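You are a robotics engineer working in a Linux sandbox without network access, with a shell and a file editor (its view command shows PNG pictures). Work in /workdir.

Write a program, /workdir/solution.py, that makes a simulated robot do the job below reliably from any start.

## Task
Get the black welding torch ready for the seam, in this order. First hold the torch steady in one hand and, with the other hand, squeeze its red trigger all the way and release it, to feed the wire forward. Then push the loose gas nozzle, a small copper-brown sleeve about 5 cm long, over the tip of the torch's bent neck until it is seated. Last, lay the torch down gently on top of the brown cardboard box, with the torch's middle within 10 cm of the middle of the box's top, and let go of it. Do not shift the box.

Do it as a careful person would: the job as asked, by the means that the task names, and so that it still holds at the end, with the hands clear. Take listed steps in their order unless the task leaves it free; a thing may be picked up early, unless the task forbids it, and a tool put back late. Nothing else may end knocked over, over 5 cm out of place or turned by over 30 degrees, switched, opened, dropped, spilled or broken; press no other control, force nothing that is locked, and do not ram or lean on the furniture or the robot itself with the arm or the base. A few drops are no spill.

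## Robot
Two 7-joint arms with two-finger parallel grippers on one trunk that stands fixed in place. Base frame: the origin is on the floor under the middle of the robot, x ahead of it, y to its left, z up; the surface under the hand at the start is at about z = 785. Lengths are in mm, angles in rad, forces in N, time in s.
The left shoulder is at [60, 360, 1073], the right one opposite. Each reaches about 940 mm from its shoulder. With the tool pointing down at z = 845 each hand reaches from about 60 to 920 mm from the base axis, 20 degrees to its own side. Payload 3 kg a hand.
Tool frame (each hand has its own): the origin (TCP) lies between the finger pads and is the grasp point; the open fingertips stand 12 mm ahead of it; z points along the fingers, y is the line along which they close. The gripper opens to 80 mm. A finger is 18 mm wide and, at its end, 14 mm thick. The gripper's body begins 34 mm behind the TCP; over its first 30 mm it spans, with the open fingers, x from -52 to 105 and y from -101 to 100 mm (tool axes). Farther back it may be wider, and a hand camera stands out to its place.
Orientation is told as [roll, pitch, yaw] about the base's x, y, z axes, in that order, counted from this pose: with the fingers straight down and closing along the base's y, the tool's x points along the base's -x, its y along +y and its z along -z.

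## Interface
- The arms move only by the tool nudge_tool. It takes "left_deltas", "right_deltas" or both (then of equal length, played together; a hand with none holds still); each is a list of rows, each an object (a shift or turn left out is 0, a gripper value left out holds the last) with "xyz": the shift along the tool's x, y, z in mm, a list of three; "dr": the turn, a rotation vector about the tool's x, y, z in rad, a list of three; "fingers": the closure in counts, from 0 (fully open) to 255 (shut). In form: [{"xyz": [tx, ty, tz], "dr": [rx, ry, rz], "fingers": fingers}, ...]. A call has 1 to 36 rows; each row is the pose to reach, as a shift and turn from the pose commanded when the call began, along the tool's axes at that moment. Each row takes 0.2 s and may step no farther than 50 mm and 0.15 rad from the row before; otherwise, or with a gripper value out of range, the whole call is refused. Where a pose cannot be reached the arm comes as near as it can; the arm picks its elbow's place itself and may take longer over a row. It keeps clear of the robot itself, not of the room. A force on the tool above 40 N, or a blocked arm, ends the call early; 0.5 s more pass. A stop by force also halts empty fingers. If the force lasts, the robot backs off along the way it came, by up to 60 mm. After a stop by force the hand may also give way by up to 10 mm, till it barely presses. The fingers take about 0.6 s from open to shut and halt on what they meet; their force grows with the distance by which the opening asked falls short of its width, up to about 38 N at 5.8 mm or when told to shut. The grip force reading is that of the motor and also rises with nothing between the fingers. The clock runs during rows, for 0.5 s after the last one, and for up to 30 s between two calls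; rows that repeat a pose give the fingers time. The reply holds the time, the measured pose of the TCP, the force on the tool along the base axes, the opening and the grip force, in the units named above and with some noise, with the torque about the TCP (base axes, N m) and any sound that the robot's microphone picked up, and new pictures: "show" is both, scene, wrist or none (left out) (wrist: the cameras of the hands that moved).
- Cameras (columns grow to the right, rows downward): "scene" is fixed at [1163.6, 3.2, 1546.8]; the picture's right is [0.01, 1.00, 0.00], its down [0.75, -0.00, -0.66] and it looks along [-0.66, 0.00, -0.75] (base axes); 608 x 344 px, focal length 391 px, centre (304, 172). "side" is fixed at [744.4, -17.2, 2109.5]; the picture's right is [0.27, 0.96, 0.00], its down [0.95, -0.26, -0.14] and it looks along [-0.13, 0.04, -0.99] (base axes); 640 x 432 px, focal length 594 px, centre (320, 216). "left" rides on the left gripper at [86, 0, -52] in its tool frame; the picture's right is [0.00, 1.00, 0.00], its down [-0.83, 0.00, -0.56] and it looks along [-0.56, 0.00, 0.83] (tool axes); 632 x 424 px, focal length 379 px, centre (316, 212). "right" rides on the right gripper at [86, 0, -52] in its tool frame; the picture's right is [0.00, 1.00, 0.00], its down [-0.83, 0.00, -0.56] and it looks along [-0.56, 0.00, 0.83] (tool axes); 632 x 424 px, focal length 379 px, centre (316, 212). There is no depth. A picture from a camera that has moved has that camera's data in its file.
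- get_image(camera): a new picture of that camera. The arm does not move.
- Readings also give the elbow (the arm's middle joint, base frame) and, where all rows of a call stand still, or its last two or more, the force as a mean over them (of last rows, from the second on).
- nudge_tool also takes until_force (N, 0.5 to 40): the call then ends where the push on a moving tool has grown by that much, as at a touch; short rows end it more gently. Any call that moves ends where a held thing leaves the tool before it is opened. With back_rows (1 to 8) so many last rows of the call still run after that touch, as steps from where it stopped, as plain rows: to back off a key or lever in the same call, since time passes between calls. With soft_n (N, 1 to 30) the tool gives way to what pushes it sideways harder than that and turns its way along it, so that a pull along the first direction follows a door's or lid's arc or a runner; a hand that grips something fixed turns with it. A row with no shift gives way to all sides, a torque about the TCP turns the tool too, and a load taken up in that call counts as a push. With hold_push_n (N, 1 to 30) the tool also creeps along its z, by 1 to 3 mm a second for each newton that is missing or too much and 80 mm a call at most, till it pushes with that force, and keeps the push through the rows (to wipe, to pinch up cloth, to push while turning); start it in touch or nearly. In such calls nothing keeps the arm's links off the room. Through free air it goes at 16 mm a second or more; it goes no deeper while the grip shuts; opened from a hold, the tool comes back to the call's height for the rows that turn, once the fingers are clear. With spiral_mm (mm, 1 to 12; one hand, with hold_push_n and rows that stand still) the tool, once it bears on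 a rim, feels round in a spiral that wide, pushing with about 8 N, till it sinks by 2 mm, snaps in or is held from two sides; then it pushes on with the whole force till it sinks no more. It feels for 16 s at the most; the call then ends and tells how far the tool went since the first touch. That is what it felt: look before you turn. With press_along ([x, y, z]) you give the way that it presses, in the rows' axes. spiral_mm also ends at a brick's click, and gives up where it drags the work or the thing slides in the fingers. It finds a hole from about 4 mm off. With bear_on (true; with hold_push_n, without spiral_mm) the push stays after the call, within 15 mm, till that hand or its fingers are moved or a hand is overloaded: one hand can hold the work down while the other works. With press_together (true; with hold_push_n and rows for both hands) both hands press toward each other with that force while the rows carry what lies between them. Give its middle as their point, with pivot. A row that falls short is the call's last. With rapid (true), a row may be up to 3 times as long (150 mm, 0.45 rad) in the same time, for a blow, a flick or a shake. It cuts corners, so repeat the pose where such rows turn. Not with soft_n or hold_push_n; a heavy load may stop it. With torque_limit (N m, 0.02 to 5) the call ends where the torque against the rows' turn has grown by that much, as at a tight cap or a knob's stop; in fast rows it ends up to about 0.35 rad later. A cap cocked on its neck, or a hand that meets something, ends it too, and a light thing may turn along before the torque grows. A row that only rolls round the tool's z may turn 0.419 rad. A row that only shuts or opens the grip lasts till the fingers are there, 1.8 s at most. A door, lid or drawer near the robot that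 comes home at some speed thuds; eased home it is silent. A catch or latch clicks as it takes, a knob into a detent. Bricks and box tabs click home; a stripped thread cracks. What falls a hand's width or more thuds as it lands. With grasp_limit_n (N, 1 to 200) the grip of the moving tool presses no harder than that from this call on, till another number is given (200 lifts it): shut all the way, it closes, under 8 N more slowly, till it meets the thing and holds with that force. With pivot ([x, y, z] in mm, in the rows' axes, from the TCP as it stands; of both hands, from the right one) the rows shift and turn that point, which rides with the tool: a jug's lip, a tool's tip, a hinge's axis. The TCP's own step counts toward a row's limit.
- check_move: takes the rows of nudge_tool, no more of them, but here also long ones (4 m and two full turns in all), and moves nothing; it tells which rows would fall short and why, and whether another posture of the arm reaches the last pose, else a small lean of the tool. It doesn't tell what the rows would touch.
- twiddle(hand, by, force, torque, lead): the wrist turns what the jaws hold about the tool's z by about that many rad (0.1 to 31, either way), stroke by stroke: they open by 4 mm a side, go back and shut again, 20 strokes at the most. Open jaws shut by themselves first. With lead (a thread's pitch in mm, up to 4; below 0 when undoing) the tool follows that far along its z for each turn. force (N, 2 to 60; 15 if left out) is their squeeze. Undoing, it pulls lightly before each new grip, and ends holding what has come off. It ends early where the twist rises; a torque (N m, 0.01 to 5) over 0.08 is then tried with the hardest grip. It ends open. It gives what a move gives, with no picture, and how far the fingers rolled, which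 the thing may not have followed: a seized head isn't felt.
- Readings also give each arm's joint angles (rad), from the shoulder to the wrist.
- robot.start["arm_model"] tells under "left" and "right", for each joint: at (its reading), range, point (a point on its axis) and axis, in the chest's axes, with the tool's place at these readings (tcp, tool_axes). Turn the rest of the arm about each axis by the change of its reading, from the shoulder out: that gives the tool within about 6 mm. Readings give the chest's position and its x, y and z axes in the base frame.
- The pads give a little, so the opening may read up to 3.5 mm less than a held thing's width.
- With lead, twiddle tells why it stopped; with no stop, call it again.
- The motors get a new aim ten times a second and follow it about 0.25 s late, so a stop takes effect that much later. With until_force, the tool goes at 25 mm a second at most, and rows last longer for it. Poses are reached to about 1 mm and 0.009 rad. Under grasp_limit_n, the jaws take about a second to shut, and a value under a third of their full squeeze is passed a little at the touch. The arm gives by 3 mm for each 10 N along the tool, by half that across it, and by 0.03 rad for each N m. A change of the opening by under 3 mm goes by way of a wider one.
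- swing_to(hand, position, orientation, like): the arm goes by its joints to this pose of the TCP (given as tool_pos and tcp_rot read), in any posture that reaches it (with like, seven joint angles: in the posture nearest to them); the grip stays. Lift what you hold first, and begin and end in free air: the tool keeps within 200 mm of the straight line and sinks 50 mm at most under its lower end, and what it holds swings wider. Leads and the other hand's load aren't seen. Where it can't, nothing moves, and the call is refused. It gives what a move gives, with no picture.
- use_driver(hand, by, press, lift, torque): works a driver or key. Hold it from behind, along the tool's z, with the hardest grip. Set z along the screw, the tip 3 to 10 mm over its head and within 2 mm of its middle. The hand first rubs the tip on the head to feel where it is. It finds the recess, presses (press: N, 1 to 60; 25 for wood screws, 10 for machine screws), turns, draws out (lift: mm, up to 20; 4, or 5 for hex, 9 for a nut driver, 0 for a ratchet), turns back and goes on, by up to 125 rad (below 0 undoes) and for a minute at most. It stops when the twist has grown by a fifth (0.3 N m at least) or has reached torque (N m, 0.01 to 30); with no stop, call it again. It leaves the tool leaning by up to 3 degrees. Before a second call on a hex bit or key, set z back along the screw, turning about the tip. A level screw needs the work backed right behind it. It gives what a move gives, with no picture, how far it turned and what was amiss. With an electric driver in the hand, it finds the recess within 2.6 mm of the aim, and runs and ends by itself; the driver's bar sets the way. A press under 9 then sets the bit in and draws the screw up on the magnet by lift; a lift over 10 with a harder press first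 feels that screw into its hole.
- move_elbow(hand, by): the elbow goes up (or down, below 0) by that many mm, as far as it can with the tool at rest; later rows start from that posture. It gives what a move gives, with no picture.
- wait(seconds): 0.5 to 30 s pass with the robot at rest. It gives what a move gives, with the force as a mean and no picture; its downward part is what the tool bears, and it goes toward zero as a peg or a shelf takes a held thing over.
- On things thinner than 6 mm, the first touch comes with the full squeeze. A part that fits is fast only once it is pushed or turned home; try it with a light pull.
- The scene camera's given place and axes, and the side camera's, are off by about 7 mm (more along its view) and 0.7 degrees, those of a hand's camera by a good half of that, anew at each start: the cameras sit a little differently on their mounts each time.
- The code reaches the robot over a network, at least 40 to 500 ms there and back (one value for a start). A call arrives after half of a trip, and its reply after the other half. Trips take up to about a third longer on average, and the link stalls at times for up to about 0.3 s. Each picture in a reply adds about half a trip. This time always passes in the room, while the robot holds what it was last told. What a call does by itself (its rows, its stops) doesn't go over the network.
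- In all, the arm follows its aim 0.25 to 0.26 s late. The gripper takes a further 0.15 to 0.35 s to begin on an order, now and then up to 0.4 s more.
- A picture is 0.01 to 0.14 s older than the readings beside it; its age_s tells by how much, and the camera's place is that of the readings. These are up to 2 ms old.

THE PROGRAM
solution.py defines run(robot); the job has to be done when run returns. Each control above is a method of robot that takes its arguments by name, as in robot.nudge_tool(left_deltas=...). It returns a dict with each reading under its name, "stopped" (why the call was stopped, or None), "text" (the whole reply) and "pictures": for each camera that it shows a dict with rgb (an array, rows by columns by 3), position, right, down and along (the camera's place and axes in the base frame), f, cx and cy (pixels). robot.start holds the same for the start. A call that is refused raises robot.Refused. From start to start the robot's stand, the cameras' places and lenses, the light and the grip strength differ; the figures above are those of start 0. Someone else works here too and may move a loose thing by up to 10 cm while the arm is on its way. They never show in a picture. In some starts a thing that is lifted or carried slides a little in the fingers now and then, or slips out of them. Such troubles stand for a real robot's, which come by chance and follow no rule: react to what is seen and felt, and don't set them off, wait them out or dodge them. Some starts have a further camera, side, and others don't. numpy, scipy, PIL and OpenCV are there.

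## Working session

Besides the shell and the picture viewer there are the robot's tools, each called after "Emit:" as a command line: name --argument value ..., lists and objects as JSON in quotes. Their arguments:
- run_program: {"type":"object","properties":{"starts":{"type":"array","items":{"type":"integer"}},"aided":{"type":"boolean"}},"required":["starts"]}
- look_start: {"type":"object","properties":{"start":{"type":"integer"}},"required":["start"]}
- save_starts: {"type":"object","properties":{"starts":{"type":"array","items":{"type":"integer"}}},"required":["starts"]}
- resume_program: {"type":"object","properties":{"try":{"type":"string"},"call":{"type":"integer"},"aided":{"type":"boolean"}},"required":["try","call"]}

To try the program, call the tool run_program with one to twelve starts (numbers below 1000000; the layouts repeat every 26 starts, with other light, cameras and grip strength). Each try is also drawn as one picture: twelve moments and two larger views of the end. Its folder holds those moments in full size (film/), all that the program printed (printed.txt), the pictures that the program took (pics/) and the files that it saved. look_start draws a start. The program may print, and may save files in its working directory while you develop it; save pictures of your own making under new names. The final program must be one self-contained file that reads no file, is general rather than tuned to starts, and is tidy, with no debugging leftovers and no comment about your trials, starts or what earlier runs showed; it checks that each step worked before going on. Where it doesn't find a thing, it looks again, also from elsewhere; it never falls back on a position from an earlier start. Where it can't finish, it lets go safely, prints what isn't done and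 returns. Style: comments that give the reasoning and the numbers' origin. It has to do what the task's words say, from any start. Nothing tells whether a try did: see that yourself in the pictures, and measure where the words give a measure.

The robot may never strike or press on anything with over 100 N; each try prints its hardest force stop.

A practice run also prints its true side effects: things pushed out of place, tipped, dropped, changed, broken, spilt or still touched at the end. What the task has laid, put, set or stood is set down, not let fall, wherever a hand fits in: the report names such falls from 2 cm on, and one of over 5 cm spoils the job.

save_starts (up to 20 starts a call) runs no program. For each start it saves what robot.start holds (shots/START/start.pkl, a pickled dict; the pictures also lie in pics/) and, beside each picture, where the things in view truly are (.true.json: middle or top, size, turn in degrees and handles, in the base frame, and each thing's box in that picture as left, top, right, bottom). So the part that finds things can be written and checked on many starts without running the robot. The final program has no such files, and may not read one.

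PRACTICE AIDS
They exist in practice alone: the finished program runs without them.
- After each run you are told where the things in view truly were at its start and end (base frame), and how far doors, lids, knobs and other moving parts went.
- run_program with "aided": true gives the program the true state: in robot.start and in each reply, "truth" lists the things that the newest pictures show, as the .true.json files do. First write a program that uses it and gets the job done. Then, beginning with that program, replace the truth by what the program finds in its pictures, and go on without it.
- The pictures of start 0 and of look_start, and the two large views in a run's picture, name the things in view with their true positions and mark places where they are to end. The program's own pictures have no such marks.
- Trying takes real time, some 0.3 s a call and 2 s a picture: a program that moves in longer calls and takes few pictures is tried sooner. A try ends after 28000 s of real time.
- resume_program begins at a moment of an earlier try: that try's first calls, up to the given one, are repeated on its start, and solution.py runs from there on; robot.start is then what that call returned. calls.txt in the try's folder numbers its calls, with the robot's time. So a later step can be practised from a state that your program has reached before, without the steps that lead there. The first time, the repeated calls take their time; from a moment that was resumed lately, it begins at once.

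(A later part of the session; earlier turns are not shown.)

```bash
cd /workdir; sed -n 1,380p dev/p6_job.py
```

```text
# ------------------------------------------------------------------------------- the job

TABLE = 785.0  # the task's figure; the survey measures it
# Where each hand surveys the bench, and from where: distance, yaw, pitch, roll, and the
# shift of the aim.  The wide spread of yaws and tilts is what pins down a camera's seat.
SURVEY_MIDDLE = {"left": np.array([600.0, 190.0, TABLE]), "right": np.array([560.0, -110.0, TABLE])}
SURVEY_VIEWS = [(400, 0.0, 0.55, 0.0, 0, 0), (288, -1.29, -0.2, 0.2, 60, -80), (286, 1.3, -0.2, -0.19, 31, 80)]
SURVEY_LAST = {"left": (398, -0.64, 0.7, 0.45, -60, -78), "right": (420, -0.15, -0.1, 0.0, 160, 0)}
# Aims for a search of the bench: x from the table's edge, y toward the hand's own side.
SWEEP = [(120, 200), (120, 0), (280, 200), (120, 400), (280, 400), (280, 0), (120, -180)]

TORCH_MIDDLE = np.array([4.0, 33.0, 0.0])  # of the box round the torch, in its frame
BALANCE = -66.0                # the torch balances here on its x, with the cable hanging from it
# For the trigger both hands come from above.  Leaning apart by 15 degrees each, they
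# clear each other from 83 mm on, and their cameras still clear the neck and the cable.
APART = np.radians(15)
HOLD_AT = -108.0
SQUEEZED = (39.0, 46.8)        # handle and trigger are 48.5 mm wide, and 46 or less with the trigger at its stop
TIP_HEADING = np.radians(130)  # for the nozzle; more would bring the tip to the table's edge, less strain the cable
WAITING = 135.0                # for the mouth, on the tip's axis: from there the camera sees the whole tip
SEATED = COLLAR + 4            # a mouth seen nearer than this is against the collar
NO_LOAD = 4.0                  # a push that meets less than this, a few times the noise, has missed
NOZZLE_GRIP = 18.0             # from the narrow end, where the taper ends
SLANT = np.radians(30)         # of the fingers to the nozzle's axis; keeps the hand off the table when that is level
# On the carton the torch gets the heading to which the stiff cable would turn it anyway.
# The point of its frame that comes over the top's middle leaves the torch's middle 50 mm
# from there and its balance 45 mm inside the edge, with the cable short of the bracket.
CARTON_HEADING, OVER_MIDDLE = np.radians(80), np.array([-14.0, -14.0, 0.0])


class Lost(Trouble):
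    """A search of the whole bench did not show a thing."""


def over(direction, camera):
    """Tool axes for a grasp from above across a rod, with the camera toward one end."""
    return axes(direction * direction[2] - Z, camera * direction)


def opening_at(at):
    """For the handle 6 mm to spare on each side, for the thinner neck 8."""
    return 48 if at < 0 else 30


def face(torch):
    """Which side of a lying torch is up: +1 if its neck bends to the left, else -1."""
    return np.sign(torch.R[2, 2])


def lying_torch(point, at, angle, up):
    """The level torch with this heading that has a point of its own frame at a place."""
    R = axes(up * Z, level(angle))
    return Pose(at - R @ point, R)


def flat(torch, point):
    """The torch made level about a point of its own frame."""
    return lying_torch(point, torch.at(point), heading(torch.R[:, 0]), face(torch))


def standing(nozzle):
    return abs(nozzle.R[2, 2]) > 0.9


def slant_of(held):
    """The angle between the fingers and the nozzle that they hold."""
    return np.arctan2(held.R[0, 2], held.R[2, 2])


def before_fingertips(slant):
    """The nozzle's pose in the tool's frame with its narrow end against the fingertips' upper edges."""
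    return Pose(np.array([9.0, 0.0, 12.0]), axes(turn(slant * Y) @ Z, X))


def on_tip(torch, held, s):
    """The left tool's pose that has the nozzle on the tip's axis, with its mouth at s."""
    return nozzle_on(torch, s) * held.inverse()


def beside_tip(torch, held, s):
    """Like on_tip, but 50 mm off the axis, on the side away from the table's edge."""
    pose = on_tip(torch, held, s)
    return pose.shifted(50 * np.sign(pose.R[0, 1]) * pose.R[:, 1] + 5 * Z)


class Job:
    def __init__(self, robot):
        readings = dict(robot.start)
        self.left = Hand(robot, readings, "left", 1, np.radians(-200))
        self.right = Hand(robot, readings, "right", -1, np.radians(-115))
        self.table = self.edge = None
        self.torch = self.nozzle = self.carton = None  # their poses, where last seen
        self.mouth = np.inf  # how far out on the tip's axis the nozzle's mouth was last seen
        self.felt = []       # (shape, pose) of things that the left hand has met on its way to the nozzle
        self.surveys = 0
        self.wire_fed = self.nozzle_offered = self.pushed_home = self.seated = self.laid_down = False

    def next_step(self):
        """Looks how things stand, which also checks the step before.  None when all is done."""
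        if self.table is None:
            return self.survey
        self.seek_carton()
        self.seek_torch()
        if self.nozzle_offered and not self.seated:
            self.right.park()
            self.see_mouth(self.two_views(self.left, self.torch.at(tip_line(75)), 240), self.torch)
            self.seated = self.pushed_home and self.mouth < SEATED  # pictures can't tell the last 2 mm
        if self.seated:  # a torch that slipped and fell onto the carton is laid down anew
            return None if self.laid_down and self.on_carton() else self.lay_on_carton
        if not self.workable(self.torch, 1):
            return self.lay_out
        return self.fit_nozzle if self.wire_fed else self.feed_wire

    def not_done(self):
        steps = [("feeding the wire", self.wire_fed), ("seating the nozzle", self.seated),
                 ("laying the torch on the box", False)]
        return ", ".join(name for name, done in steps if not done)

    # ---- looking

    def survey(self):
        """Calibrates both hand cameras, and finds the table's height and its near edge."""
        self.park()
        found, elsewhere = [], 30 * self.surveys * level(2.0 * self.surveys)
        self.surveys += 1
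        for hand in (self.left, self.right):
            middle, side = SURVEY_MIDDLE[hand.name] + elsewhere, hand.side
            views = [hand.look(aim_camera(middle + [dx, dy * side, 0], far, tool_axes(yaw * side, pitch, roll * side)))
                     for far, yaw, pitch, roll, dx, dy in SURVEY_VIEWS + [SURVEY_LAST[hand.name]]]
            hand.mount, table, spots = calibrate(views, middle, TABLE)
            say('mount', hand.mount * [1, 1, 1, 1000, 1000, 1000], table, len(spots))
            if len(spots) < 150:
                raise Trouble(f"the {hand.name} camera finds too little on the table to go by")
            found.append((table, np.sort(spots[:, 0])[2]))
            if hand is self.left:
                self.nozzle, _ = find_standing_nozzle(views, table)
                hand.park()
        self.table, self.edge = found[0][0], min(edge for _, edge in found)
        self.carton, _ = find_carton(views, self.table)
        self.torch, _ = find_torch(views, self.table, LEVEL)
        say('survey', self.table, self.edge, self.nozzle and self.nozzle.p, self.carton.p, self.torch and self.torch.p)

    def two_views(self, hand, aim, distance):
        """From the shoulder's side, and the more slanted the farther off the aim is."""
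        away = aim - hand.shoulder
        slant = np.clip((np.linalg.norm(away[:2]) - 650) / 600, 0, 0.45)
        views = []
        for aside, pitch in ((-0.5, 0.3), (0.5, 0.0)):
            pose = aim_camera(aim, distance, tool_axes(heading(away) / 2 + aside * hand.side, pitch - slant))
            pose = pose.shifted(max(self.table + 150 - pose.p[2], 0) * Z)  # over the carton, with the torch on it
            stopped = hand.move(pose, fingers=OPEN)  # any pose near it will do
            if stopped:
                raise Trouble(stopped)
            views.append(hand.look())
        return views

    def seek(self, hand, what, find, least, last, middle, distance):
        """Looks where a thing was last seen, then all over the bench.

        A fit must score at least `least`, which lies between what the thing gets and what
        its best look-alike on the bench does.  A thing at the rim of a picture is easily
        misjudged, so it counts as found only where the camera was aimed at its middle.
        """
        aims = [np.array([self.edge + x, y * hand.side, self.table]) for x, y in SWEEP]
        doubtful = []
        if last:
            aims = [last.at(middle)] + sorted(aims, key=lambda aim: np.linalg.norm(aim - last.p))
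        for aim in aims:
            for _ in range(3):
                aim[0] = np.clip(aim[0], self.edge, self.edge + 380)  # the bench ends at a frame
                pose, sure = find(self.two_views(hand, aim, distance))
                say('seek', what, pose and pose.p, pose and eul(pose.R), sure)
                if sure < 0.85 * least:
                    break
                if np.linalg.norm(pose.at(middle)[:2] - aim[:2]) < 50:
                    if sure >= least:
                        return pose
                    doubtful.append((pose, sure))
                    break
                aim = pose.at(middle)
        if not doubtful:
            raise Lost(f"the {what} is not to be seen")
        return max(doubtful, key=lambda fit: fit[1])[0]  # the close look before the grasp will tell

    def seek_carton(self):
        self.carton = self.seek(self.right, "carton", lambda views: find_carton(views, self.table), 0.55,
                                self.carton, -CARTON_HEIGHT * Z, 420)

    def seek_torch(self):
        def find(views):
            fits = [find_torch(views, self.table, LEVEL)]
            if self.seated:
                fits.append(find_torch(views, self.carton.p[2], OVERHANGING))
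            return max(fits, key=lambda fit: fit[1])

        self.torch = self.seek(self.right, "torch", find, 0.48, self.torch, np.array([15.0, 15.0, -15.0]), 330)

    def seek_nozzle(self):
        def find(views):
            upright = find_standing_nozzle(views, self.table)
            return upright if upright[1] > 0.8 else max(
                upright, find_lying_nozzle(views, self.table, self.torch), key=lambda fit: fit[1])

        self.nozzle = self.seek(self.left, "nozzle", find, 0.75, self.nozzle, NOZZLE_MIDDLE, 250)

    def see_mouth(self, views, torch):
        """Notes whether the nozzle is on the tip, and how far."""
        nozzle = find_nozzle_on_tip(views, torch)
        self.mouth = mouth_at(torch, nozzle) if nozzle else np.inf
        self.nozzle = nozzle or self.nozzle

    def measure_held_torch(self, held):
        """The torch can turn in the fingers, mostly about the line along which they close.

        Returns its pose in the right tool's frame, and the left camera's views.
        """
        guess, grip = self.right.pose * held, held.inverse().p
        aim = guess.at([60, 20, 0])
        yaw = heading(aim - [400, 500, 0])  # from the left arm's side of the bench
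        views = [self.left.look(aim_camera(aim, 320, tool_axes(yaw + aside, -0.4))) for aside in (0.35, -0.35)]
        pose = search(TORCH, views, guess, grip, [8, 1.5, 3, 0.06, 0.2, 0.03], (8, 4, 2))
        pose, _ = refine(TORCH, views, pose, grip, [8, 2, 3, 0.06, 0.15, 0.03])
        sure = rate(TORCH, views, pose)
        say('held', (guess.inverse() * pose).at(grip) - grip, eul(guess.R.T @ pose.R), sure)
        if sure < 0.42:
            raise Trouble("the torch is not to be seen in the hand")
        return self.right.pose.inverse() * pose, views

    # ---- keeping clear

    def room(self, points, *things):
        """The least distance of points from the carton and from things given as (shape, pose)."""
        beyond = abs(self.carton.local(points) + CARTON_HEIGHT / 2 * Z) - [CARTON_HALF, CARTON_HALF, CARTON_HEIGHT / 2]
        gaps = [np.linalg.norm(np.maximum(beyond, 0), axis=1) + np.minimum(beyond.max(1), 0)]
        gaps += [cdist(points, pose.at(shape.centre)) - shape.radius for shape, pose in things if pose]
        return min(gap.min() for gap in gaps)

    def ground(self, torch):
        """The level on which the torch lies."""
        return self.carton.p[2] if torch.p[2] > self.carton.p[2] else self.table

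    def park(self):
        for hand in sorted((self.left, self.right), key=lambda hand: -hand.pose.p[2]):
            hand.park()

    # ---- taking and putting down

    def feel_down(self, hand, goal, **options):
        """Goes down with a light touch.  What the left hand meets is from then on kept clear of."""
        if hand.move(goal, until_force=7, **options) and hand.gap(goal) > 4:
            if hand is self.left:  # as a post, the thicker the farther from the fingers
                spot = hand.touching()
                radius = np.linalg.norm(spot - hand.pose.p) / 4
                post = Shape([(PLAIN, lambda s: s * Z, [(0, radius), (150, radius)], 5)], [])
                self.felt.append((post, Pose(spot, DOWN)))
                say('felt', spot, radius)
            raise Trouble(f"the {hand.name} hand met something on its way down")

    def take(self, hand, grasp, opening, widths, what):
        """From just over a grasp: down, and shut on a thing of known width."""
        above = grasp.shifted(-22 * grasp.R[:, 2])
        self.feel_down(hand, above, step=15, fingers=closure(opening))
        if hand.gap(above) > 2:
            hand.go(above, within=2, until_force=7)
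        self.feel_down(hand, grasp, step=5)
        if not widths[0] < hand.grip(SHUT) < widths[1]:
            raise Trouble(f"the {hand.name} hand shut to {hand.width} mm, which is not the {what}")
        hand.taken_at = hand.pose

    def release(self, hand):
        """Opens by 16 mm, draws the fingers back along themselves, and rises."""
        hand.grip(closure(hand.width + 16))
        hand.taken_at = None
        hand.move(hand.pose.shifted(-30 * hand.pose.R[:, 2]), step=10)
        hand.move(hand.pose.shifted(100 * Z), step=30)

    def touch_down(self, hand, goal):
        """Lowers what a hand holds till it rests, which should be at the goal."""
        if not hand.move(goal.shifted(12 * Z), step=10, until_force=8):
            hand.move(hand.pose.shifted((goal.p[2] - 8 - hand.pose.p[2]) * Z), step=2, until_force=5)
        say('touch', hand.pose.p - goal.p)

    def let_go(self):
        """Puts back whatever the hands hold, and takes them out of the way."""
        for hand in (self.left, self.right):
            place = hand.taken_at
            try:
                if place and hand.width > 5:
                    if hand is self.left:
                        self.carry(place)
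                    else:
                        height = max(place.p[2] + 20, hand.pose.p[2])
                        hand.move(Pose(np.append(place.p[:2], height), place.R), step=15, swing=0.08)
                    self.touch_down(hand, place)
            except Trouble as trouble:
                print(f"While putting back: {trouble}")
            if hand.pose.p[2] < (self.table or TABLE) + 200:
                self.release(hand)
            hand.taken_at = None
        self.park()

    def across(self, torch, at, back=0.0, aside=0.0, wanted=5.0):
        """A grasp across the torch that leans back and aside, and the room that it leaves.

        The lean aside changes by no more than it takes to keep the wide gripper off the carton.
        """
        along, fingers, options = torch.R[:, 0], finger_points(opening_at(at)), []
        ground = self.ground(torch)
        for lean in sorted(np.radians(range(-20, 21, 2)), key=lambda lean: abs(lean - aside)):
            grasp = Pose(torch.at(at * X), turn(lean * along) @ over(along, -1) @ turn(-back * Y))
            grasp = grasp.shifted(max(ground + 2.5 - grasp.at(fingers)[:, 2].min(), 0) * Z)
            options.append((grasp, self.room(grasp.at(np.vstack([HAND_BODY, fingers])))))
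            if options[-1][1] >= wanted or ground > self.table:
                break
        return max(options, key=lambda option: option[1])

    def take_torch(self, at=BALANCE, back=0.0, aside=0.0):
        """With the right hand, by the handle or the neck.  Returns the torch's pose in the tool's frame."""
        grasp, room = self.across(self.torch, at, back, aside)
        if room < 1:
            raise Trouble("there is no room for the hand at the torch")
        # A last look before the grasp: someone may have moved the torch meanwhile.
        view = self.right.look(grasp.shifted(-100 * grasp.R[:, 2]), fingers=OPEN)
        seen, sure = fit_lying_torch([view], self.torch, LEVEL)
        say('check', self.torch.local(seen.p), eul(self.torch.R.T @ seen.R), sure, 'room', room, self.right.reading('joint angles'))
        if sure < 0.42 or np.linalg.norm(seen.at(at * X) - self.torch.at(at * X)) > 6:
            raise Trouble("the torch is no longer where it was")
        widths = (31, 40) if at < 0 else (10.5, 16)  # the handle is 35 mm thick, the neck 13
        self.take(self.right, grasp, opening_at(at), widths, "torch")
        return self.right.pose.inverse() * self.torch

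    def carry_torch(self, held, goal):
        """To 45 mm over the goal.  Returns how the torch then sits in the hand, and the views that show it."""
        right = self.right
        above = (goal * held.inverse()).shifted(45 * Z)
        height = max(right.pose.p[2] + 45 * (right.gap(right.taken_at) < 5), above.p[2])
        right.go(Pose(np.append(right.pose.p[:2], height), right.pose.R), step=10)
        right.go(Pose(np.append(above.p[:2], height), above.R), step=20, swing=0.08)
        return self.measure_held_torch(held)

    def set_torch_down(self, held, goal):
        self.left.park()
        tool = goal * held.inverse()
        # If the nose has sunk in the fingers, the camera would touch first; the table then levels the torch.
        excess = max(np.arcsin(-tool.R[2, 0]) - APART - 0.03, 0)
        self.touch_down(self.right, Pose(tool.p, tool.R @ turn(excess * Y)))
        if self.right.width < 10:
            raise Trouble("the torch slipped out of the fingers")
        if self.right.pose.p[2] > tool.p[2] + 25:
            raise Trouble("the torch met something on its way down")
        self.torch = goal
        self.release(self.right)

    # ---- before the first two steps: where both hands can work on the torch

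    def workable(self, torch, spare):
        """Whether the tip points to the left arm, the cable rests on the table and the right hand has room.

        With the handle's rear less than 100 mm from the edge the cable's loop slides off,
        and its weight then rolls the torch harder (0.27 N m) than a grasp on the neck holds.
        """
        rear, tip = torch.at([-180 * X, tip_line(TIP_END)])
        return (rear[0] > self.edge + 95 + 2 * spare and tip[0] > self.edge + 50 + 2 * spare
                and abs(wrap(heading(torch.R @ TIP_AXIS) - TIP_HEADING)) < 0.6 and abs(torch.R[2, 2]) > 0.9
                and abs(torch.p[2] - self.table - TORCH_AXIS_HEIGHT) < 8
                and all(self.across(torch, at, wanted=spare)[1] >= spare for at in (HOLD_AT, BALANCE, 70, 85)))

    def lay_out(self):
        up, was, options = face(self.torch), self.torch.at(BALANCE * X), []
        for angle in TIP_HEADING - up * BEND + np.radians([0, 5, 10, 20] if up > 0 else [0, -15, -30]):
            for x in self.edge + np.arange(100, 141, 5):
                for y in was[1] + np.arange(-200, 201, 20):
                    torch = lying_torch(BALANCE * X, np.array([x, y, self.table + TORCH_AXIS_HEIGHT]), angle, up)
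                    # The farther the tip is from the table's edge, the safer a nozzle that slips.
                    options.append((abs(y - was[1]) - 2 * torch.at(tip_line(TIP_END))[0], torch))
        for _, goal in sorted(options, key=lambda option: option[0]):
            if self.room(goal.at(TORCH.centre), (NOZZLE, self.nozzle)) > 45 and self.workable(goal, 10):
                say('work pose', goal.at(BALANCE * X), eul(goal.R))
                held, _ = self.carry_torch(self.take_torch(), goal)
                self.set_torch_down(held, goal)
```

```bash
cd /workdir; sed -n 380,720p dev/p6_job.py
```

```text
                self.set_torch_down(held, goal)
                return
        raise Trouble("there is no room to lay the torch")

    # ---- first step: the trigger

    def feed_wire(self):
        left, right = self.left, self.right
        goal = flat(self.torch, BALANCE * X)
        held = self.take_torch(HOLD_AT, APART)
        # Held so far back, the nose sinks by some 10 degrees, and the wire would run into the table.
        for _ in range(4):
            held, _ = self.carry_torch(held, goal)
            torch = right.pose * held
            say('wire height', torch.at(tip_line(TIP_END + 100))[2] - self.table)
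            if torch.at(tip_line(TIP_END + 100))[2] > self.table + 30:
                break
        else:
            raise Trouble("the torch does not stay level in the fingers")
        R = axes(-face(torch) * torch.R[:, 2], torch.R[:, 0]) @ turn(-APART * Y)
        for at in range(-32, -16, 2):  # as far from the trigger's hinge as the other hand allows
            grasp = Pose(torch.at([at, 6, 3 * face(torch)]), R)  # midway across handle and trigger
            if cdist(grasp.at(HAND_BODY), right.pose.at(HAND_BODY)).min() > 7:
                break
        else:
            raise Trouble("the right hand is too near the trigger")
        clear = grasp.shifted(-70 * R[:, 2] + 20 * torch.R[:, 0])
        left.go(clear, step=25, within=3)
        left.go(grasp, step=6, within=2, until_force=6)
        left.heard = ""
        left.play([{"fingers": SHUT}])
        squeezed = left.width
        left.grip(OPEN)
        say('squeeze', at, left.heard, squeezed)
        left.go(clear, step=20)
        if "click" not in left.heard or not SQUEEZED[0] < squeezed < SQUEEZED[1]:
            raise Trouble(f"the trigger did not click at its stop; the fingers shut to {squeezed} mm")
        self.wire_fed = True
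        self.set_torch_down(held, goal)

    # ---- second step: the nozzle

    def carry(self, goal):
        """Takes the nozzle to a place over the goal, as low as the torch and the carton allow.

        Should it slip out, it then has little way to fall and to roll.
        """
        left, things = self.left, [(TORCH, self.torch), *self.felt]
        start, (pose_at, _) = left.pose, left.way(goal)
        way = [pose_at(share) for share in np.linspace(0, 1, 15)]
        for height in self.table + np.arange(50, 160, 10):
            poses = [Pose(np.append(pose.p[:2], height), pose.R) for pose in way]
            if all(self.room(pose.at(HAND_BODY), *things) > 10 and
                   self.room(pose.p[None], *things) > 40 for pose in poses):  # the nozzle reaches 36 mm from the TCP
                break
        if abs(height - start.p[2]) > 5:
            left.go(poses[0], step=10)
        self.nozzle = Pose(np.append(poses[7].p[:2], self.table), DOWN)  # where to look for it first
        left.go(poses[-1], step=15, swing=0.08)

    def nozzle_grasps(self):
        """Grasps that let the hand later push the nozzle on level, close over the table.

        The fingers slant to the nozzle's axis, with the camera on the mouth's side: by 30
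        degrees if it stands; by 57 if it lies, which is all that the table allows.
        """
        at, mouth = self.nozzle.at(NOZZLE_GRIP * Z), self.nozzle.R[:, 2]
        if standing(self.nozzle):
            return [Pose(at, tool_axes(yaw, -SLANT)) for yaw in np.radians([30, 0, -30, 60, -60, -90, -120])]
        return [Pose(np.append(at[:2], max(at[2], self.table + 16.5)), tool_axes(heading(-mouth), np.radians(33)))]

    def take_nozzle(self, grasp, opening, widths):
        left, was = self.left, self.nozzle
        left.go(grasp.shifted(140 * Z), fingers=closure(max(opening, 60)))
        self.feel_down(left, grasp.shifted(-60 * grasp.R[:, 2]), step=20)
        view = left.look()
        if self.mouth == np.inf:
            view.hide(TORCH, self.torch)
        spread = [3, 3, 0.3, 0.003, 0.003, 0.003] if standing(was) else [0.3, 3, 3, 0.05, 0.005, 0.001]
        pose, sure = refine(NOZZLE, [view], was, NOZZLE_MIDDLE, spread)
        say('nozzle check', pose.p - was.p, sure, left.reading('joint angles'))
        if sure < 0.55:  # someone may have moved it meanwhile
            raise Trouble("the nozzle is no longer where it was")
        self.nozzle = pose
        self.take(left, grasp.shifted(pose.at(NOZZLE_GRIP * Z) - was.at(NOZZLE_GRIP * Z)), opening, widths, "nozzle")

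    def free_nozzle(self):
        """Takes a nozzle that is too near other things any way it can, and puts it in the open."""
        left, nozzle, options = self.left, self.nozzle, []
        middle, things = nozzle.at(NOZZLE_MIDDLE), [(TORCH, self.torch), *self.felt]
        for yaw in heading(nozzle.R[:, 2]) + np.radians(np.arange(0, 360, 15)):
            for pitch, roll in np.radians([(0, 0), (20, 0), (33, 0), (-20, 0), (0, 15), (0, -15), (20, 15), (20, -15)]):
                R = tool_axes(yaw, pitch, roll)
                slant = abs(R[:, 1] @ nozzle.R[:, 2])
                if 0.55 < slant < 0.96:
                    continue
                opening = 66 if slant > 0.9 else 26 + 24 * slant  # end to end, or across
                fingers = finger_points(opening)
                grasp = Pose(middle, R)
                grasp = grasp.shifted(max(self.table + 2.5 - grasp.at(fingers)[:, 2].min(), 0) * Z)
                room = self.room(grasp.at(np.vstack([HAND_BODY, fingers])), *things)
                awkward = abs(pitch) + 4 * abs(roll) + 3 * slant + abs(wrap(yaw)) / 4  # weighed against mm of room
                options.append((min(room, 8) - awkward, room, grasp, opening))
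        _, room, grasp, opening = max(options, key=lambda option: option[0])
        say('free nozzle', grasp.p, eul(grasp.R @ DOWN), room, opening)
        if room < 0:
            self.felt = []  # they are only rough guesses
            raise Trouble("there is no room for the hand at the nozzle")
        self.take_nozzle(grasp, opening, (48, 56) if opening > 60 else (13, 21))
        spots = [np.array([self.edge + x, middle[1] + y, middle[2]]) for x in (140, 170) for y in range(-100, 301, 20)]
        spot = max(spots, key=lambda at: min(self.room(at[None], *things), 130) - np.linalg.norm(at - middle) / 10)
        place = left.pose.shifted(spot - middle)
        self.carry(place)
        self.touch_down(left, place)
        self.nozzle = nozzle.shifted(spot - middle)
        self.release(left)

    def fetch_nozzle(self):
        """Picks up the nozzle and brings it level before the tip.  Returns its pose in the tool's frame."""
        left, hanging = self.left, self.mouth < np.inf
        outline = np.vstack([HAND_BODY, finger_points(36)])  # 9 mm to spare on each side of the nozzle
        for _ in range(2):
            if not hanging:
                self.seek_nozzle()
            grasps = self.nozzle_grasps()
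            rooms = [self.room(grasp.at(outline), (TORCH, self.torch), *self.felt) for grasp in grasps]
            say('nozzle rooms', np.round(rooms))
            if max(rooms) > 2 or hanging:
                break
            self.free_nozzle()
        else:
            raise Trouble("there is no room for the hand at the nozzle")
        self.take_nozzle(grasps[np.argmax(np.minimum(rooms, 15))], 36, (14.5, 20))
        # The fingers centre the nozzle and lay its axis along their pads.
        held = left.pose.inverse() * self.nozzle
        mouth = unit(held.R[:, 2] * [1, 0, 1])
        held = Pose(held.at(NOZZLE_GRIP * Z) * [1, 0, 1] - NOZZLE_GRIP * mouth, axes(mouth, X))
        if hanging:
            left.go(left.pose.shifted((WAITING - self.mouth) * self.torch.R @ TIP_AXIS), step=5)
            left.taken_at, self.mouth = left.pose, np.inf
        self.approach_tip(held)
        return held

    def approach_tip(self, held):
        """Tilts the hand first and turns it last; the direct way would flip the wrist into a joint's end."""
        left, goal = self.left, beside_tip(self.raised(self.torch), held, WAITING)
        yaw, lean = yaw_and_lean(goal.R)
        if left.pose.p[0] > self.edge + 240:  # farther in, workpieces stand about; the wide hand turns in the open
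            self.carry(left.pose.shifted((self.edge + 190 - left.pose.p[0]) * X))
        if standing(left.pose * held):
            self.carry(Pose(left.pose.p, tool_axes(left.yaw)))
        self.carry(Pose(goal.p, turn((yaw - 1.05) * Z) @ turn(lean) @ DOWN))
        self.carry(goal)
        say('waiting', left.reading('joint angles'))

    def raised(self, torch):
        """The torch tilted about its handle's rear till the left hand clears the table with the nozzle."""
        rear, ahead = torch.at([-125 * X, tip_line(150)])
        along = level(heading(torch.R[:, 0]))
        return torch.turned((self.table + 48 - ahead[2]) / np.dot(ahead - rear, along) * np.cross(along, Z), rear)

    def measure_held_nozzle(self, held, view, missed):
        """One picture gives the mouth's height to some 4 mm, the grasp to 2 unless it has slid since."""
        left, grip, mouth = self.left, NOZZLE_GRIP * Z, NOZZLE_LENGTH * Z
        guess = left.pose * held
        pose, sure = find_held_nozzle(view, guess, grip)
        say('wide fit', guess.local(pose.at(mouth)) - mouth, eul(guess.R.T @ pose.R), sure)
        if not missed and np.all(abs(guess.local(pose.at(mouth)) - mouth) < [5, 3, 3.5]):
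            pose, _ = refine(NOZZLE, [view], pose, grip, [1, 0.3, 4, 0.01, 0.02, 0.001], guess)
        say('held nozzle', guess.local(pose.at(53 * Z)) - 53 * Z, eul(guess.R.T @ pose.R), sure, left.width)
        if sure < 0.5 or left.width < 13:
            raise Trouble("the nozzle is not to be seen in the fingers")
        return left.pose.inverse() * pose

    def measure_tip(self, neck, held, missed):
        """Raises the tip, and looks at it from the side and from straight ahead.

        Returns the torch's pose in the right tool's frame and the nozzle's in the left one's.
        """
        left, right = self.left, self.right
        # The steeper the hand, the higher and nearer it has to come to have the whole tip in view.
        steep = max(slant_of(held) - SLANT, 0)
        for _ in range(4):
            right.go(self.raised(right.pose * neck) * neck.inverse(), step=6, swing=0.04, within=3)
            guess, grip = right.pose * neck, neck.inverse().p
            views = [left.look(place(guess, held, WAITING - 40 * steep).shifted(55 * steep * Z), step=15)
                     for place in (beside_tip, on_tip)]
            held = self.measure_held_nozzle(held, views[-1], missed)
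            pose = search(TIP, views, guess, grip, [3, 2, 2, 0.12, 0.03, 0.03], (8, 4, 2))  # it may roll in the fingers
            pose, sure = refine(TIP, views, pose, grip, [4, 3, 3, 0.15, 0.04, 0.04], guess)
            say('tip', pose.at(tip_line(70)) - guess.at(tip_line(70)), eul(guess.R.T @ pose.R), sure, pose.at(tip_line(150)))
            neck = right.pose.inverse() * pose
            if sure > 0.6 and pose.at(tip_line(150))[2] > self.table + 38:
                return neck, held
        raise Trouble("the torch's tip is not to be seen at rest")

    def push(self, torch, held, depths):
        """Pushes the nozzle toward the collar, then eases off.  Returns whether it snapped home, and the load.

        It rubs with 18 N and has to pass a bead at 24 N, so over 32 N it is at its stop.  The
        two arms and grips give by 0.8 mm or more for each newton, so the hand aims beyond
        the collar: by each of the depths in turn.
        """
        left, out = self.left, torch.R @ TIP_AXIS
        left.heard, reached = "", COLLAR - mouth_at(torch, left.pose * held)
        for depth in depths:
            left.move(left.pose.shifted((reached - depth) * out), step=2.5, until_force=27)
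            reached, load = depth, left.force() @ out
            say('push', depth, load, mouth_at(torch, left.pose * held), left.heard)
            self.pushed_home = "snap" in left.heard or load > 32
            if self.right.width < 10:
                raise Trouble("the torch slipped out of the fingers")
            if self.pushed_home or load < NO_LOAD:
                break
        left.move(left.pose.shifted(0.8 * load * out), step=4)
        return "snap" in left.heard, load

    def slide_on(self, neck, held):
        """Over the tip and the holder's shoulder, with a light touch, and then home."""
        left, right = self.left, self.right
        for attempt in range(3):
            neck, held = self.measure_tip(neck, held, attempt > 0)
            torch = right.pose * neck
            if on_tip(torch, held, COLLAR).at(HAND_BODY)[:, 2].min() < self.table + 3:
                raise Trouble("the nozzle has tilted too far in the fingers")
            left.go(on_tip(torch, held, TIP_END + 8), step=5, within=1)
            place, left.taken_at, self.nozzle_offered = left.taken_at, None, True
            stopped = left.move(on_tip(torch, held, HOLDER_END - 8), step=2.5, until_force=10)
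            say('entered', mouth_at(torch, left.pose * held), stopped)
            if left.width < 10:
                raise Trouble("the nozzle slipped out of the fingers")
            if not stopped or mouth_at(torch, left.pose * held) < HOLDER_END - 6:
                snapped, load = self.push(torch, held, [24])  # in one go, or the nozzle creeps in the fingers
                if snapped or load > NO_LOAD:
                    left.grip(closure(30))
                    return neck, snapped
            left.go(on_tip(torch, held, WAITING), step=5)
            left.taken_at = place
        raise Trouble("the nozzle does not go over the tip")

    def press_home(self, neck, slant):
        """Where the grip is too weak to take the nozzle past the bead, the fingertips press on its end."""
        left, torch, held = self.left, self.right.pose * neck, before_fingertips(slant)
        behind = on_tip(torch, held, HOLDER_END + 12)
        aside = behind.shifted(20 * Z - 35 * np.sign(behind.R[0, 1]) * behind.R[:, 1])  # tells the nozzle's height
        self.see_mouth([left.look(pose, step=10, fingers=closure(40)) for pose in (behind, aside)], torch)
        left.go(behind, step=10)
        if self.mouth > HOLDER_END - 2:
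            raise Trouble("the nozzle does not hold on the tip")
        torch = torch.shifted(self.nozzle.p - nozzle_on(torch, self.mouth).p)
        say('press at', self.nozzle.at(NOZZLE_MIDDLE), [t['centre'] for t in left.readings.get('truth', []) if t['name'] == 'gas nozzle'])
        left.go(on_tip(torch, held, self.mouth + 8), step=8, within=1.5, fingers=closure(7))  # the wire passes between
        # In short steps: a push that lasts after the snap can wrench the torch out of a weak grip.
        if not self.push(torch, held, range(9, 43, 3))[0]:
            raise Trouble("the nozzle did not snap home")

    def fit_nozzle(self):
        left, right = self.left, self.right
        right.park()
        stuck = self.mouth < HOLDER_END - 2  # then it holds by itself, and only needs pressing home
        held = before_fingertips(SLANT) if stuck else self.fetch_nozzle()
        if stuck:
            left.go(Pose(left.pose.p, tool_axes(TIP_HEADING - 1.05, 1.0)))
            self.approach_tip(held)
        slant = slant_of(held)
        neck = self.take_torch(85 if slant < 0.8 else 70)  # a steeper left hand needs more room
        if stuck:
            right.go(self.raised(right.pose * neck) * neck.inverse(), step=6, swing=0.04, within=3)
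            snapped = False
        else:
            neck, snapped = self.slide_on(neck, held)
        if not snapped:
            self.press_home(neck, slant)
        self.release(left)
        left.park()
        self.touch_down(right, right.taken_at)
        self.release(right)

    # ---- third step: onto the carton

    def on_carton(self):
        """The task allows the torch's middle 100 mm from the top's; 20 are kept in hand."""
        middle = self.carton.local(self.torch.at(TORCH_MIDDLE))
        say('middle on the carton', middle)
        return np.linalg.norm(middle[:2]) < 80 and abs(middle[2] - TORCH_AXIS_HEIGHT) < 15

    def lay_on_carton(self):
        def place():
            return lying_torch(OVER_MIDDLE, self.carton.p + TORCH_AXIS_HEIGHT * Z, CARTON_HEADING, face(self.torch))

        self.laid_down = False
        self.left.park()
        # Upright, the tool gets 805 mm from the shoulder at that height.  Leaning it brings
        # the wrist, 200 mm behind the fingers, nearer; 55 mm are kept in hand for levelling.
        far = np.linalg.norm((place().at(BALANCE * X) - self.right.shoulder)[:2])
        held = self.take_torch(aside=-max(far - 750, 0) / 200)
        for _ in range(3):
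            goal = place()
            held, views = self.carry_torch(held, goal)
            carton, sure = find_carton(views, self.table)  # someone may have moved it meanwhile
            say('carton again', carton.p - self.carton.p, sure)
            if sure < 0.5 or np.linalg.norm(carton.p - self.carton.p) < 20:
                self.set_torch_down(held, goal)
                self.laid_down = True
                self.right.park()
                return
            self.carton = carton
            self.left.park()
        raise Trouble("the carton does not stay in its place")


def run(robot):
    job = Job(robot)
    patience = 14  # a slip or a missed grasp is worth many tries, a search of the whole bench only two
    try:
        while patience > 0:
            try:
                step = job.next_step()
                say('STEP', step and step.__name__)
                if step is None:
                    job.park()
                    print("The wire is fed, the nozzle is seated and the torch lies on the box.")
                    return
                patience -= 0.25
                step()
            except (Trouble, robot.Refused) as trouble:
                print(f"Trying again: {trouble}"[:140])
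                say('TROUBLE', trouble)
                patience -= 6 if isinstance(trouble, Lost) else 0.75
                job.let_go()
    except (Trouble, robot.Refused) as trouble:
        print(f"Cannot go on: {trouble}")
    print("Not done:", job.not_done())
```

```bash
cd /workdir; ls runs | tail -30; d=$(ls -d runs/030*410*); echo $d; ls $d; cat $d/printed.txt | head -60; grep -n -i -E "force|touch" $d/calls.txt | head -40; cat dev/mklog.py
```

```text
027_start12
027_start7
027_start8
027_start9
028_start13
028_start14
028_start15
028_start16
028_start17
028_start9
029_start17
029_start18
029_start19
029_start20
029_start21
029_start22
030_start401
030_start402
030_start403
030_start404
030_start405
030_start406
030_start407
030_start408
030_start409
030_start410
030_start411
030_start412
031_start407
031_start410
runs/030_start410
calls.txt
film
film.png
log.pkl
pics
printed.txt
solution.py
Trying again: stopped in row 11 (left hand): the held thing left the tool; the commanded pose is now the measured one
Trying again: the left hand met something on its way to the nozzle
Trying again: the left hand met something on its way to the nozzle
Trying again: the left hand met something on its way to the nozzle
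Trying again: the left hand met something on its way to the nozzle
Trying again: the left hand met something on its way to the nozzle
Trying again: the left hand met something on its way to the nozzle
The wire is fed, the nozzle is seated and the torch lies on the box.
# builds log.pkl for a run without the hook, from its pics (the mount is calibrated anew)
import sys,json,os
exec(open('/workdir/dev/dv.py').read())
def say(*a): pass
d=glob.glob(f'/workdir/runs/{sys.argv[1]}*')[0]; L=[]
for f in sorted(glob.glob(d+'/pics/*.png')):
    n,cam=os.path.basename(f)[:-4].split('_')
    if n=='000': continue
    pic=json.load(open(f[:-4]+'.json')); pic['rgb']=np.array(Image.open(f).convert('RGB'))
    L.append(dict(tag=n+' '+cam,cam=cam,pic=pic))
# the tool's pose from the camera's
ref=load('029_start17')
for h in('left','right'):
    r=[l for l in ref if l['cam']==h][0]; off=toolpose(r,h).inverse()*View(r['pic']).given
    mine=[l for l in L if l['cam']==h]
    for l in mine:
        T=View(l['pic']).given*off.inverse()
        l['last']={h+'_tool_pos':T.p,h+'_tcp_rot':Rotation.from_matrix(T.R@DOWN).as_euler('xyz'),h+'_gripper_width':80}; l['mount']=np.zeros(6)
    m,t,s=calibrate([lv(l) for l in mine[:4]],SURVEY_MIDDLE[h],TABLE); print(h,m,t,len(s))
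    for l in mine: l['mount']=m
pickle.dump(L,open(d+'/log.pkl','wb')); print([(i,l['tag']) for i,l in enumerate(L)][26:70])
```

```bash
cd /workdir; ls runs/031_start410 runs/031_start407; cat runs/031_start410/printed.txt | head -50; head -30 runs/030_start410/calls.txt; wc -l runs/030_start410/calls.txt; cat dev/hook.py
```

```text
runs/031_start407:
calls.txt
film
film.png
log.pkl
pics
printed.txt
solution.py
trace.txt

runs/031_start410:
calls.txt
film
film.png
log.pkl
pics
printed.txt
solution.py
trace.txt
The wire is fed, the nozzle is seated and the torch lies on the box.
1 2.2 s nudge_tool
2 4.0 s nudge_tool
3 6.4 s nudge_tool
4 7.5 s nudge_tool
5 11.2 s nudge_tool
6 12.2 s nudge_tool
7 17.7 s nudge_tool
8 18.7 s nudge_tool
9 23.8 s nudge_tool
10 24.9 s nudge_tool
11 29.7 s nudge_tool
12 32.1 s nudge_tool
13 34.8 s nudge_tool
14 35.8 s nudge_tool
15 39.5 s nudge_tool
16 40.5 s nudge_tool
17 46.2 s nudge_tool
18 47.2 s nudge_tool
19 50.8 s nudge_tool
20 51.8 s nudge_tool
21 57.9 s nudge_tool
22 58.9 s nudge_tool
23 61.8 s nudge_tool
24 62.8 s nudge_tool
25 66.6 s nudge_tool
26 67.7 s nudge_tool
27 70.6 s nudge_tool
28 71.6 s nudge_tool
29 78.0 s nudge_tool
30 79.0 s nudge_tool
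391 runs/030_start410/calls.txt


# ======== development only ========
import pickle as _pk, sys as _sys, time as _time
np.set_printoptions(precision=2, suppress=True, linewidth=170)
LOG = []
_out = open('trace.txt', 'w')
def say(*a):
    print('  #', *[round(x, 2) if isinstance(x, float) else x for x in a], file=_out, flush=True)
def eul(R): return np.degrees(Rotation.from_matrix(R).as_euler('xyz')).round(1)
def _where():
    f = _sys._getframe(2); names = []
    while f and f.f_code.co_name != 'run':
        if f.f_code.co_name not in ('move', 'go', 'play', '_play', '_look', 'look', '<listcomp>'): names.append(f.f_code.co_name)
        f = f.f_back
    return '<'.join(names[:2])
_play0, _look0 = Hand.play, Hand.look
NCALL = [0]
def _play(self, rows, **o):
    st = _play0(self, rows, **o); NCALL[0] += 1; r = self.readings
    print('%3d %5.1f %s %-22s n%-2d' % (NCALL[0], r['time_s'], self.name[0], _where(), len(rows)), self.pose.p.round(1), np.degrees(self.reading('tcp_rot')).round().astype(int), 'F', self.reading('force'), 'T', self.reading('ft_torque'), 'w', self.width, self.reading('grip_force'), 'pic' if 'show' in o else '', st or '',
        {k: x for k, x in r.items() if 'sound' in k and x} or '', [l for l in r['text'].split('\n') if 'sound' in l or 'heard' in l or 'spiral' in l or 'short' in l] or '', file=_out, flush=True)
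    return st
def _look(self, *a, **k):
    v = _look0(self, *a, **k)
    LOG.append(dict(tag='%d %s' % (NCALL[0], _where()), cam=self.name, pic=v.picture, mount=self.mount, last={k: x for k, x in self.readings.items() if k != 'pictures'}))
    for t in self.readings.get('truth', []):
        if t['name'] == 'torch trigger' and 'measure' in _where(): say('      truth w', t['axis'], 'pivot', t['pivot'], 'now', t['now'])
    return v
Hand.play, Hand.look = _play, _look
_run0 = run
def run(robot):
    try: _run0(robot)
    finally: _pk.dump(LOG, open('log.pkl', 'wb'))
```

```bash
cd /workdir; grep -h -E "touch_down|take<" runs/031_start410/trace.txt | cut -c1-260 | head -30; grep -h "met something" runs/0*/trace.txt | head; grep -l "met something" runs/*/printed.txt
```

```text
 31  85.8 r take<take_torch        n8  [ 599.4 -110.8  827.9] [-12   0 130] F [-0.2, 1.3, 0.4] T [0.03, 0.02, -0.01] w 47.8 0.0    
 32  87.9 r take<take_torch        n7  [ 602.7 -106.7  807.7] [-12   0 130] F [0.5, 0.1, -0.1] T [0.01, 0.0, 0.02] w 47.8 0.1    
 41 108.6 r touch_down<set_torch_down n6  [ 586.6 -107.   821.2] [-11  -6  81] F [0.3, -1.8, -3.2] T [-0.05, -0.1, 0.25] w 35.1 38.9    
 42 110.8 r touch_down<set_torch_down n13 [ 586.4 -106.3  812.4] [-11  -6  81] F [0.4, -0.5, -2.5] T [0.0, -0.02, 0.27] w 35.1 39.2  stopped in row 8 (right hand): the force on the tool changed by as much as was asked; the commanded pose now lies on the row's 
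 56 142.7 r take<take_torch        n8  [ 579.4 -157.4  827.7] [  0 -13  81] F [-0.9, 0.1, 1.1] T [0.02, 0.02, 0.0] w 48.1 0.0    
 57 143.7 r take<take_torch        n2  [ 578.2 -156.8  827.9] [  0 -13  81] F [-0.6, -0.1, 0.2] T [0.0, 0.0, 0.01] w 48.1 0.0    
 58 145.8 r take<take_torch        n7  [ 578.4 -151.   806.9] [  0 -13  81] F [0.1, 0.2, -0.5] T [-0.01, 0.02, 0.01] w 48.1 0.0    
 80 190.2 r touch_down<set_torch_down n6  [ 578.1 -154.6  817.8] [  2 -18  80] F [-0.5, -1.3, -3.1] T [0.26, -0.05, 0.35] w 36.4 39.2    
 81 192.1 r touch_down<set_torch_down n13 [ 578.  -154.2  808.5] [  2 -18  80] F [0.0, 1.1, -0.8] T [0.02, -0.02, 0.27] w 36.6 39.2  stopped in row 6 (right hand): the force on the tool changed by as much as was asked; the commanded pose now lies on the row's 
101 236.1 l take<take_nozzle       n5  [590.9 214.7 839.9] [  0 -30  30] F [0.0, 0.8, 0.8] T [-0.01, 0.02, 0.02] w 36.0 0.1    
102 237.1 l take<take_nozzle       n2  [591.3 216.1 837.7] [  0 -30  30] F [-1.2, -0.5, -0.4] T [0.0, -0.02, -0.01] w 36.0 0.0    
103 239.2 l take<take_nozzle       n7  [600.6 219.3 819.3] [  0 -30  30] F [-0.6, 0.0, 0.4] T [-0.03, 0.0, 0.01] w 36.0 0.1    
111 261.6 r take<take_torch        n8  [598.   34.3 827. ] [-14   2  82] F [0.6, -0.1, -0.2] T [0.0, 0.04, 0.01] w 30.2 0.0    
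112 262.6 r take<take_torch        n2  [600.1  38.2 827.2] [-14   2  83] F [-0.4, 0.5, -1.2] T [0.0, -0.06, -0.01] w 30.2 0.0    
113 264.7 r take<take_torch        n7  [606.5  36.1 805.7] [-14   2  82] F [0.3, 0.1, -0.1] T [-0.02, 0.0, 0.0] w 30.2 0.2    
133 309.2 r touch_down<fit_nozzle  n4  [606.5  35.8 817.8] [-14   1  81] F [-2.6, -1.2, -4.9] T [0.21, -0.1, -0.21] w 13.1 39.1    
134 311.7 r touch_down<fit_nozzle  n13 [606.   35.  806.6] [-15   2  81] F [-1.4, -1.2, -3.2] T [-0.01, 0.0, -0.09] w 13.1 39.0  stopped in row 9 (right hand): the force on the tool changed by as much as was asked; the commanded pose now lies on the row's line
154 356.1 r take<take_torch        n8  [ 580.7 -111.4  825.4] [-6  2 81] F [0.1, 0.1, -0.3] T [0.01, -0.01, -0.01] w 48.0 0.0    
155 357.1 r take<take_torch        n2  [ 582.1 -115.2  826.5] [-6  1 81] F [0.1, -0.2, 0.5] T [0.0, -0.01, 0.02] w 48.0 0.0    
156 359.1 r take<take_torch        n7  [ 584.1 -115.6  803. ] [-6  2 81] F [-0.7, -1.2, 0.6] T [0.01, 0.03, 0.0] w 48.0 0.0    
165 380.4 r touch_down<set_torch_down n5  [767.1 -61.3 886.2] [-1 -5 80] F [-0.4, -1.8, -6.3] T [-0.1, -0.11, 0.21] w 35.0 39.2    
166 383.1 r touch_down<set_torch_down n12 [766.5 -61.6 871.7] [-1 -5 80] F [-1.4, -1.2, -6.2] T [-0.12, -0.12, 0.21] w 34.6 39.0  stopped in row 11 (right hand): the force on the tool changed by as much as was asked; the commanded pose now lies on the row's li
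  # TROUBLE the right hand met something on its way to the torch
  # TROUBLE the right hand met something on its way to the torch
  # TROUBLE the right hand met something on its way to the torch
  # TROUBLE the right hand met something on its way to the torch
  # TROUBLE the right hand met something on its way to the torch
runs/024_start303/printed.txt
runs/024_start304/printed.txt
runs/024_start305/printed.txt
runs/024_start306/printed.txt
runs/030_start410/printed.txt
```

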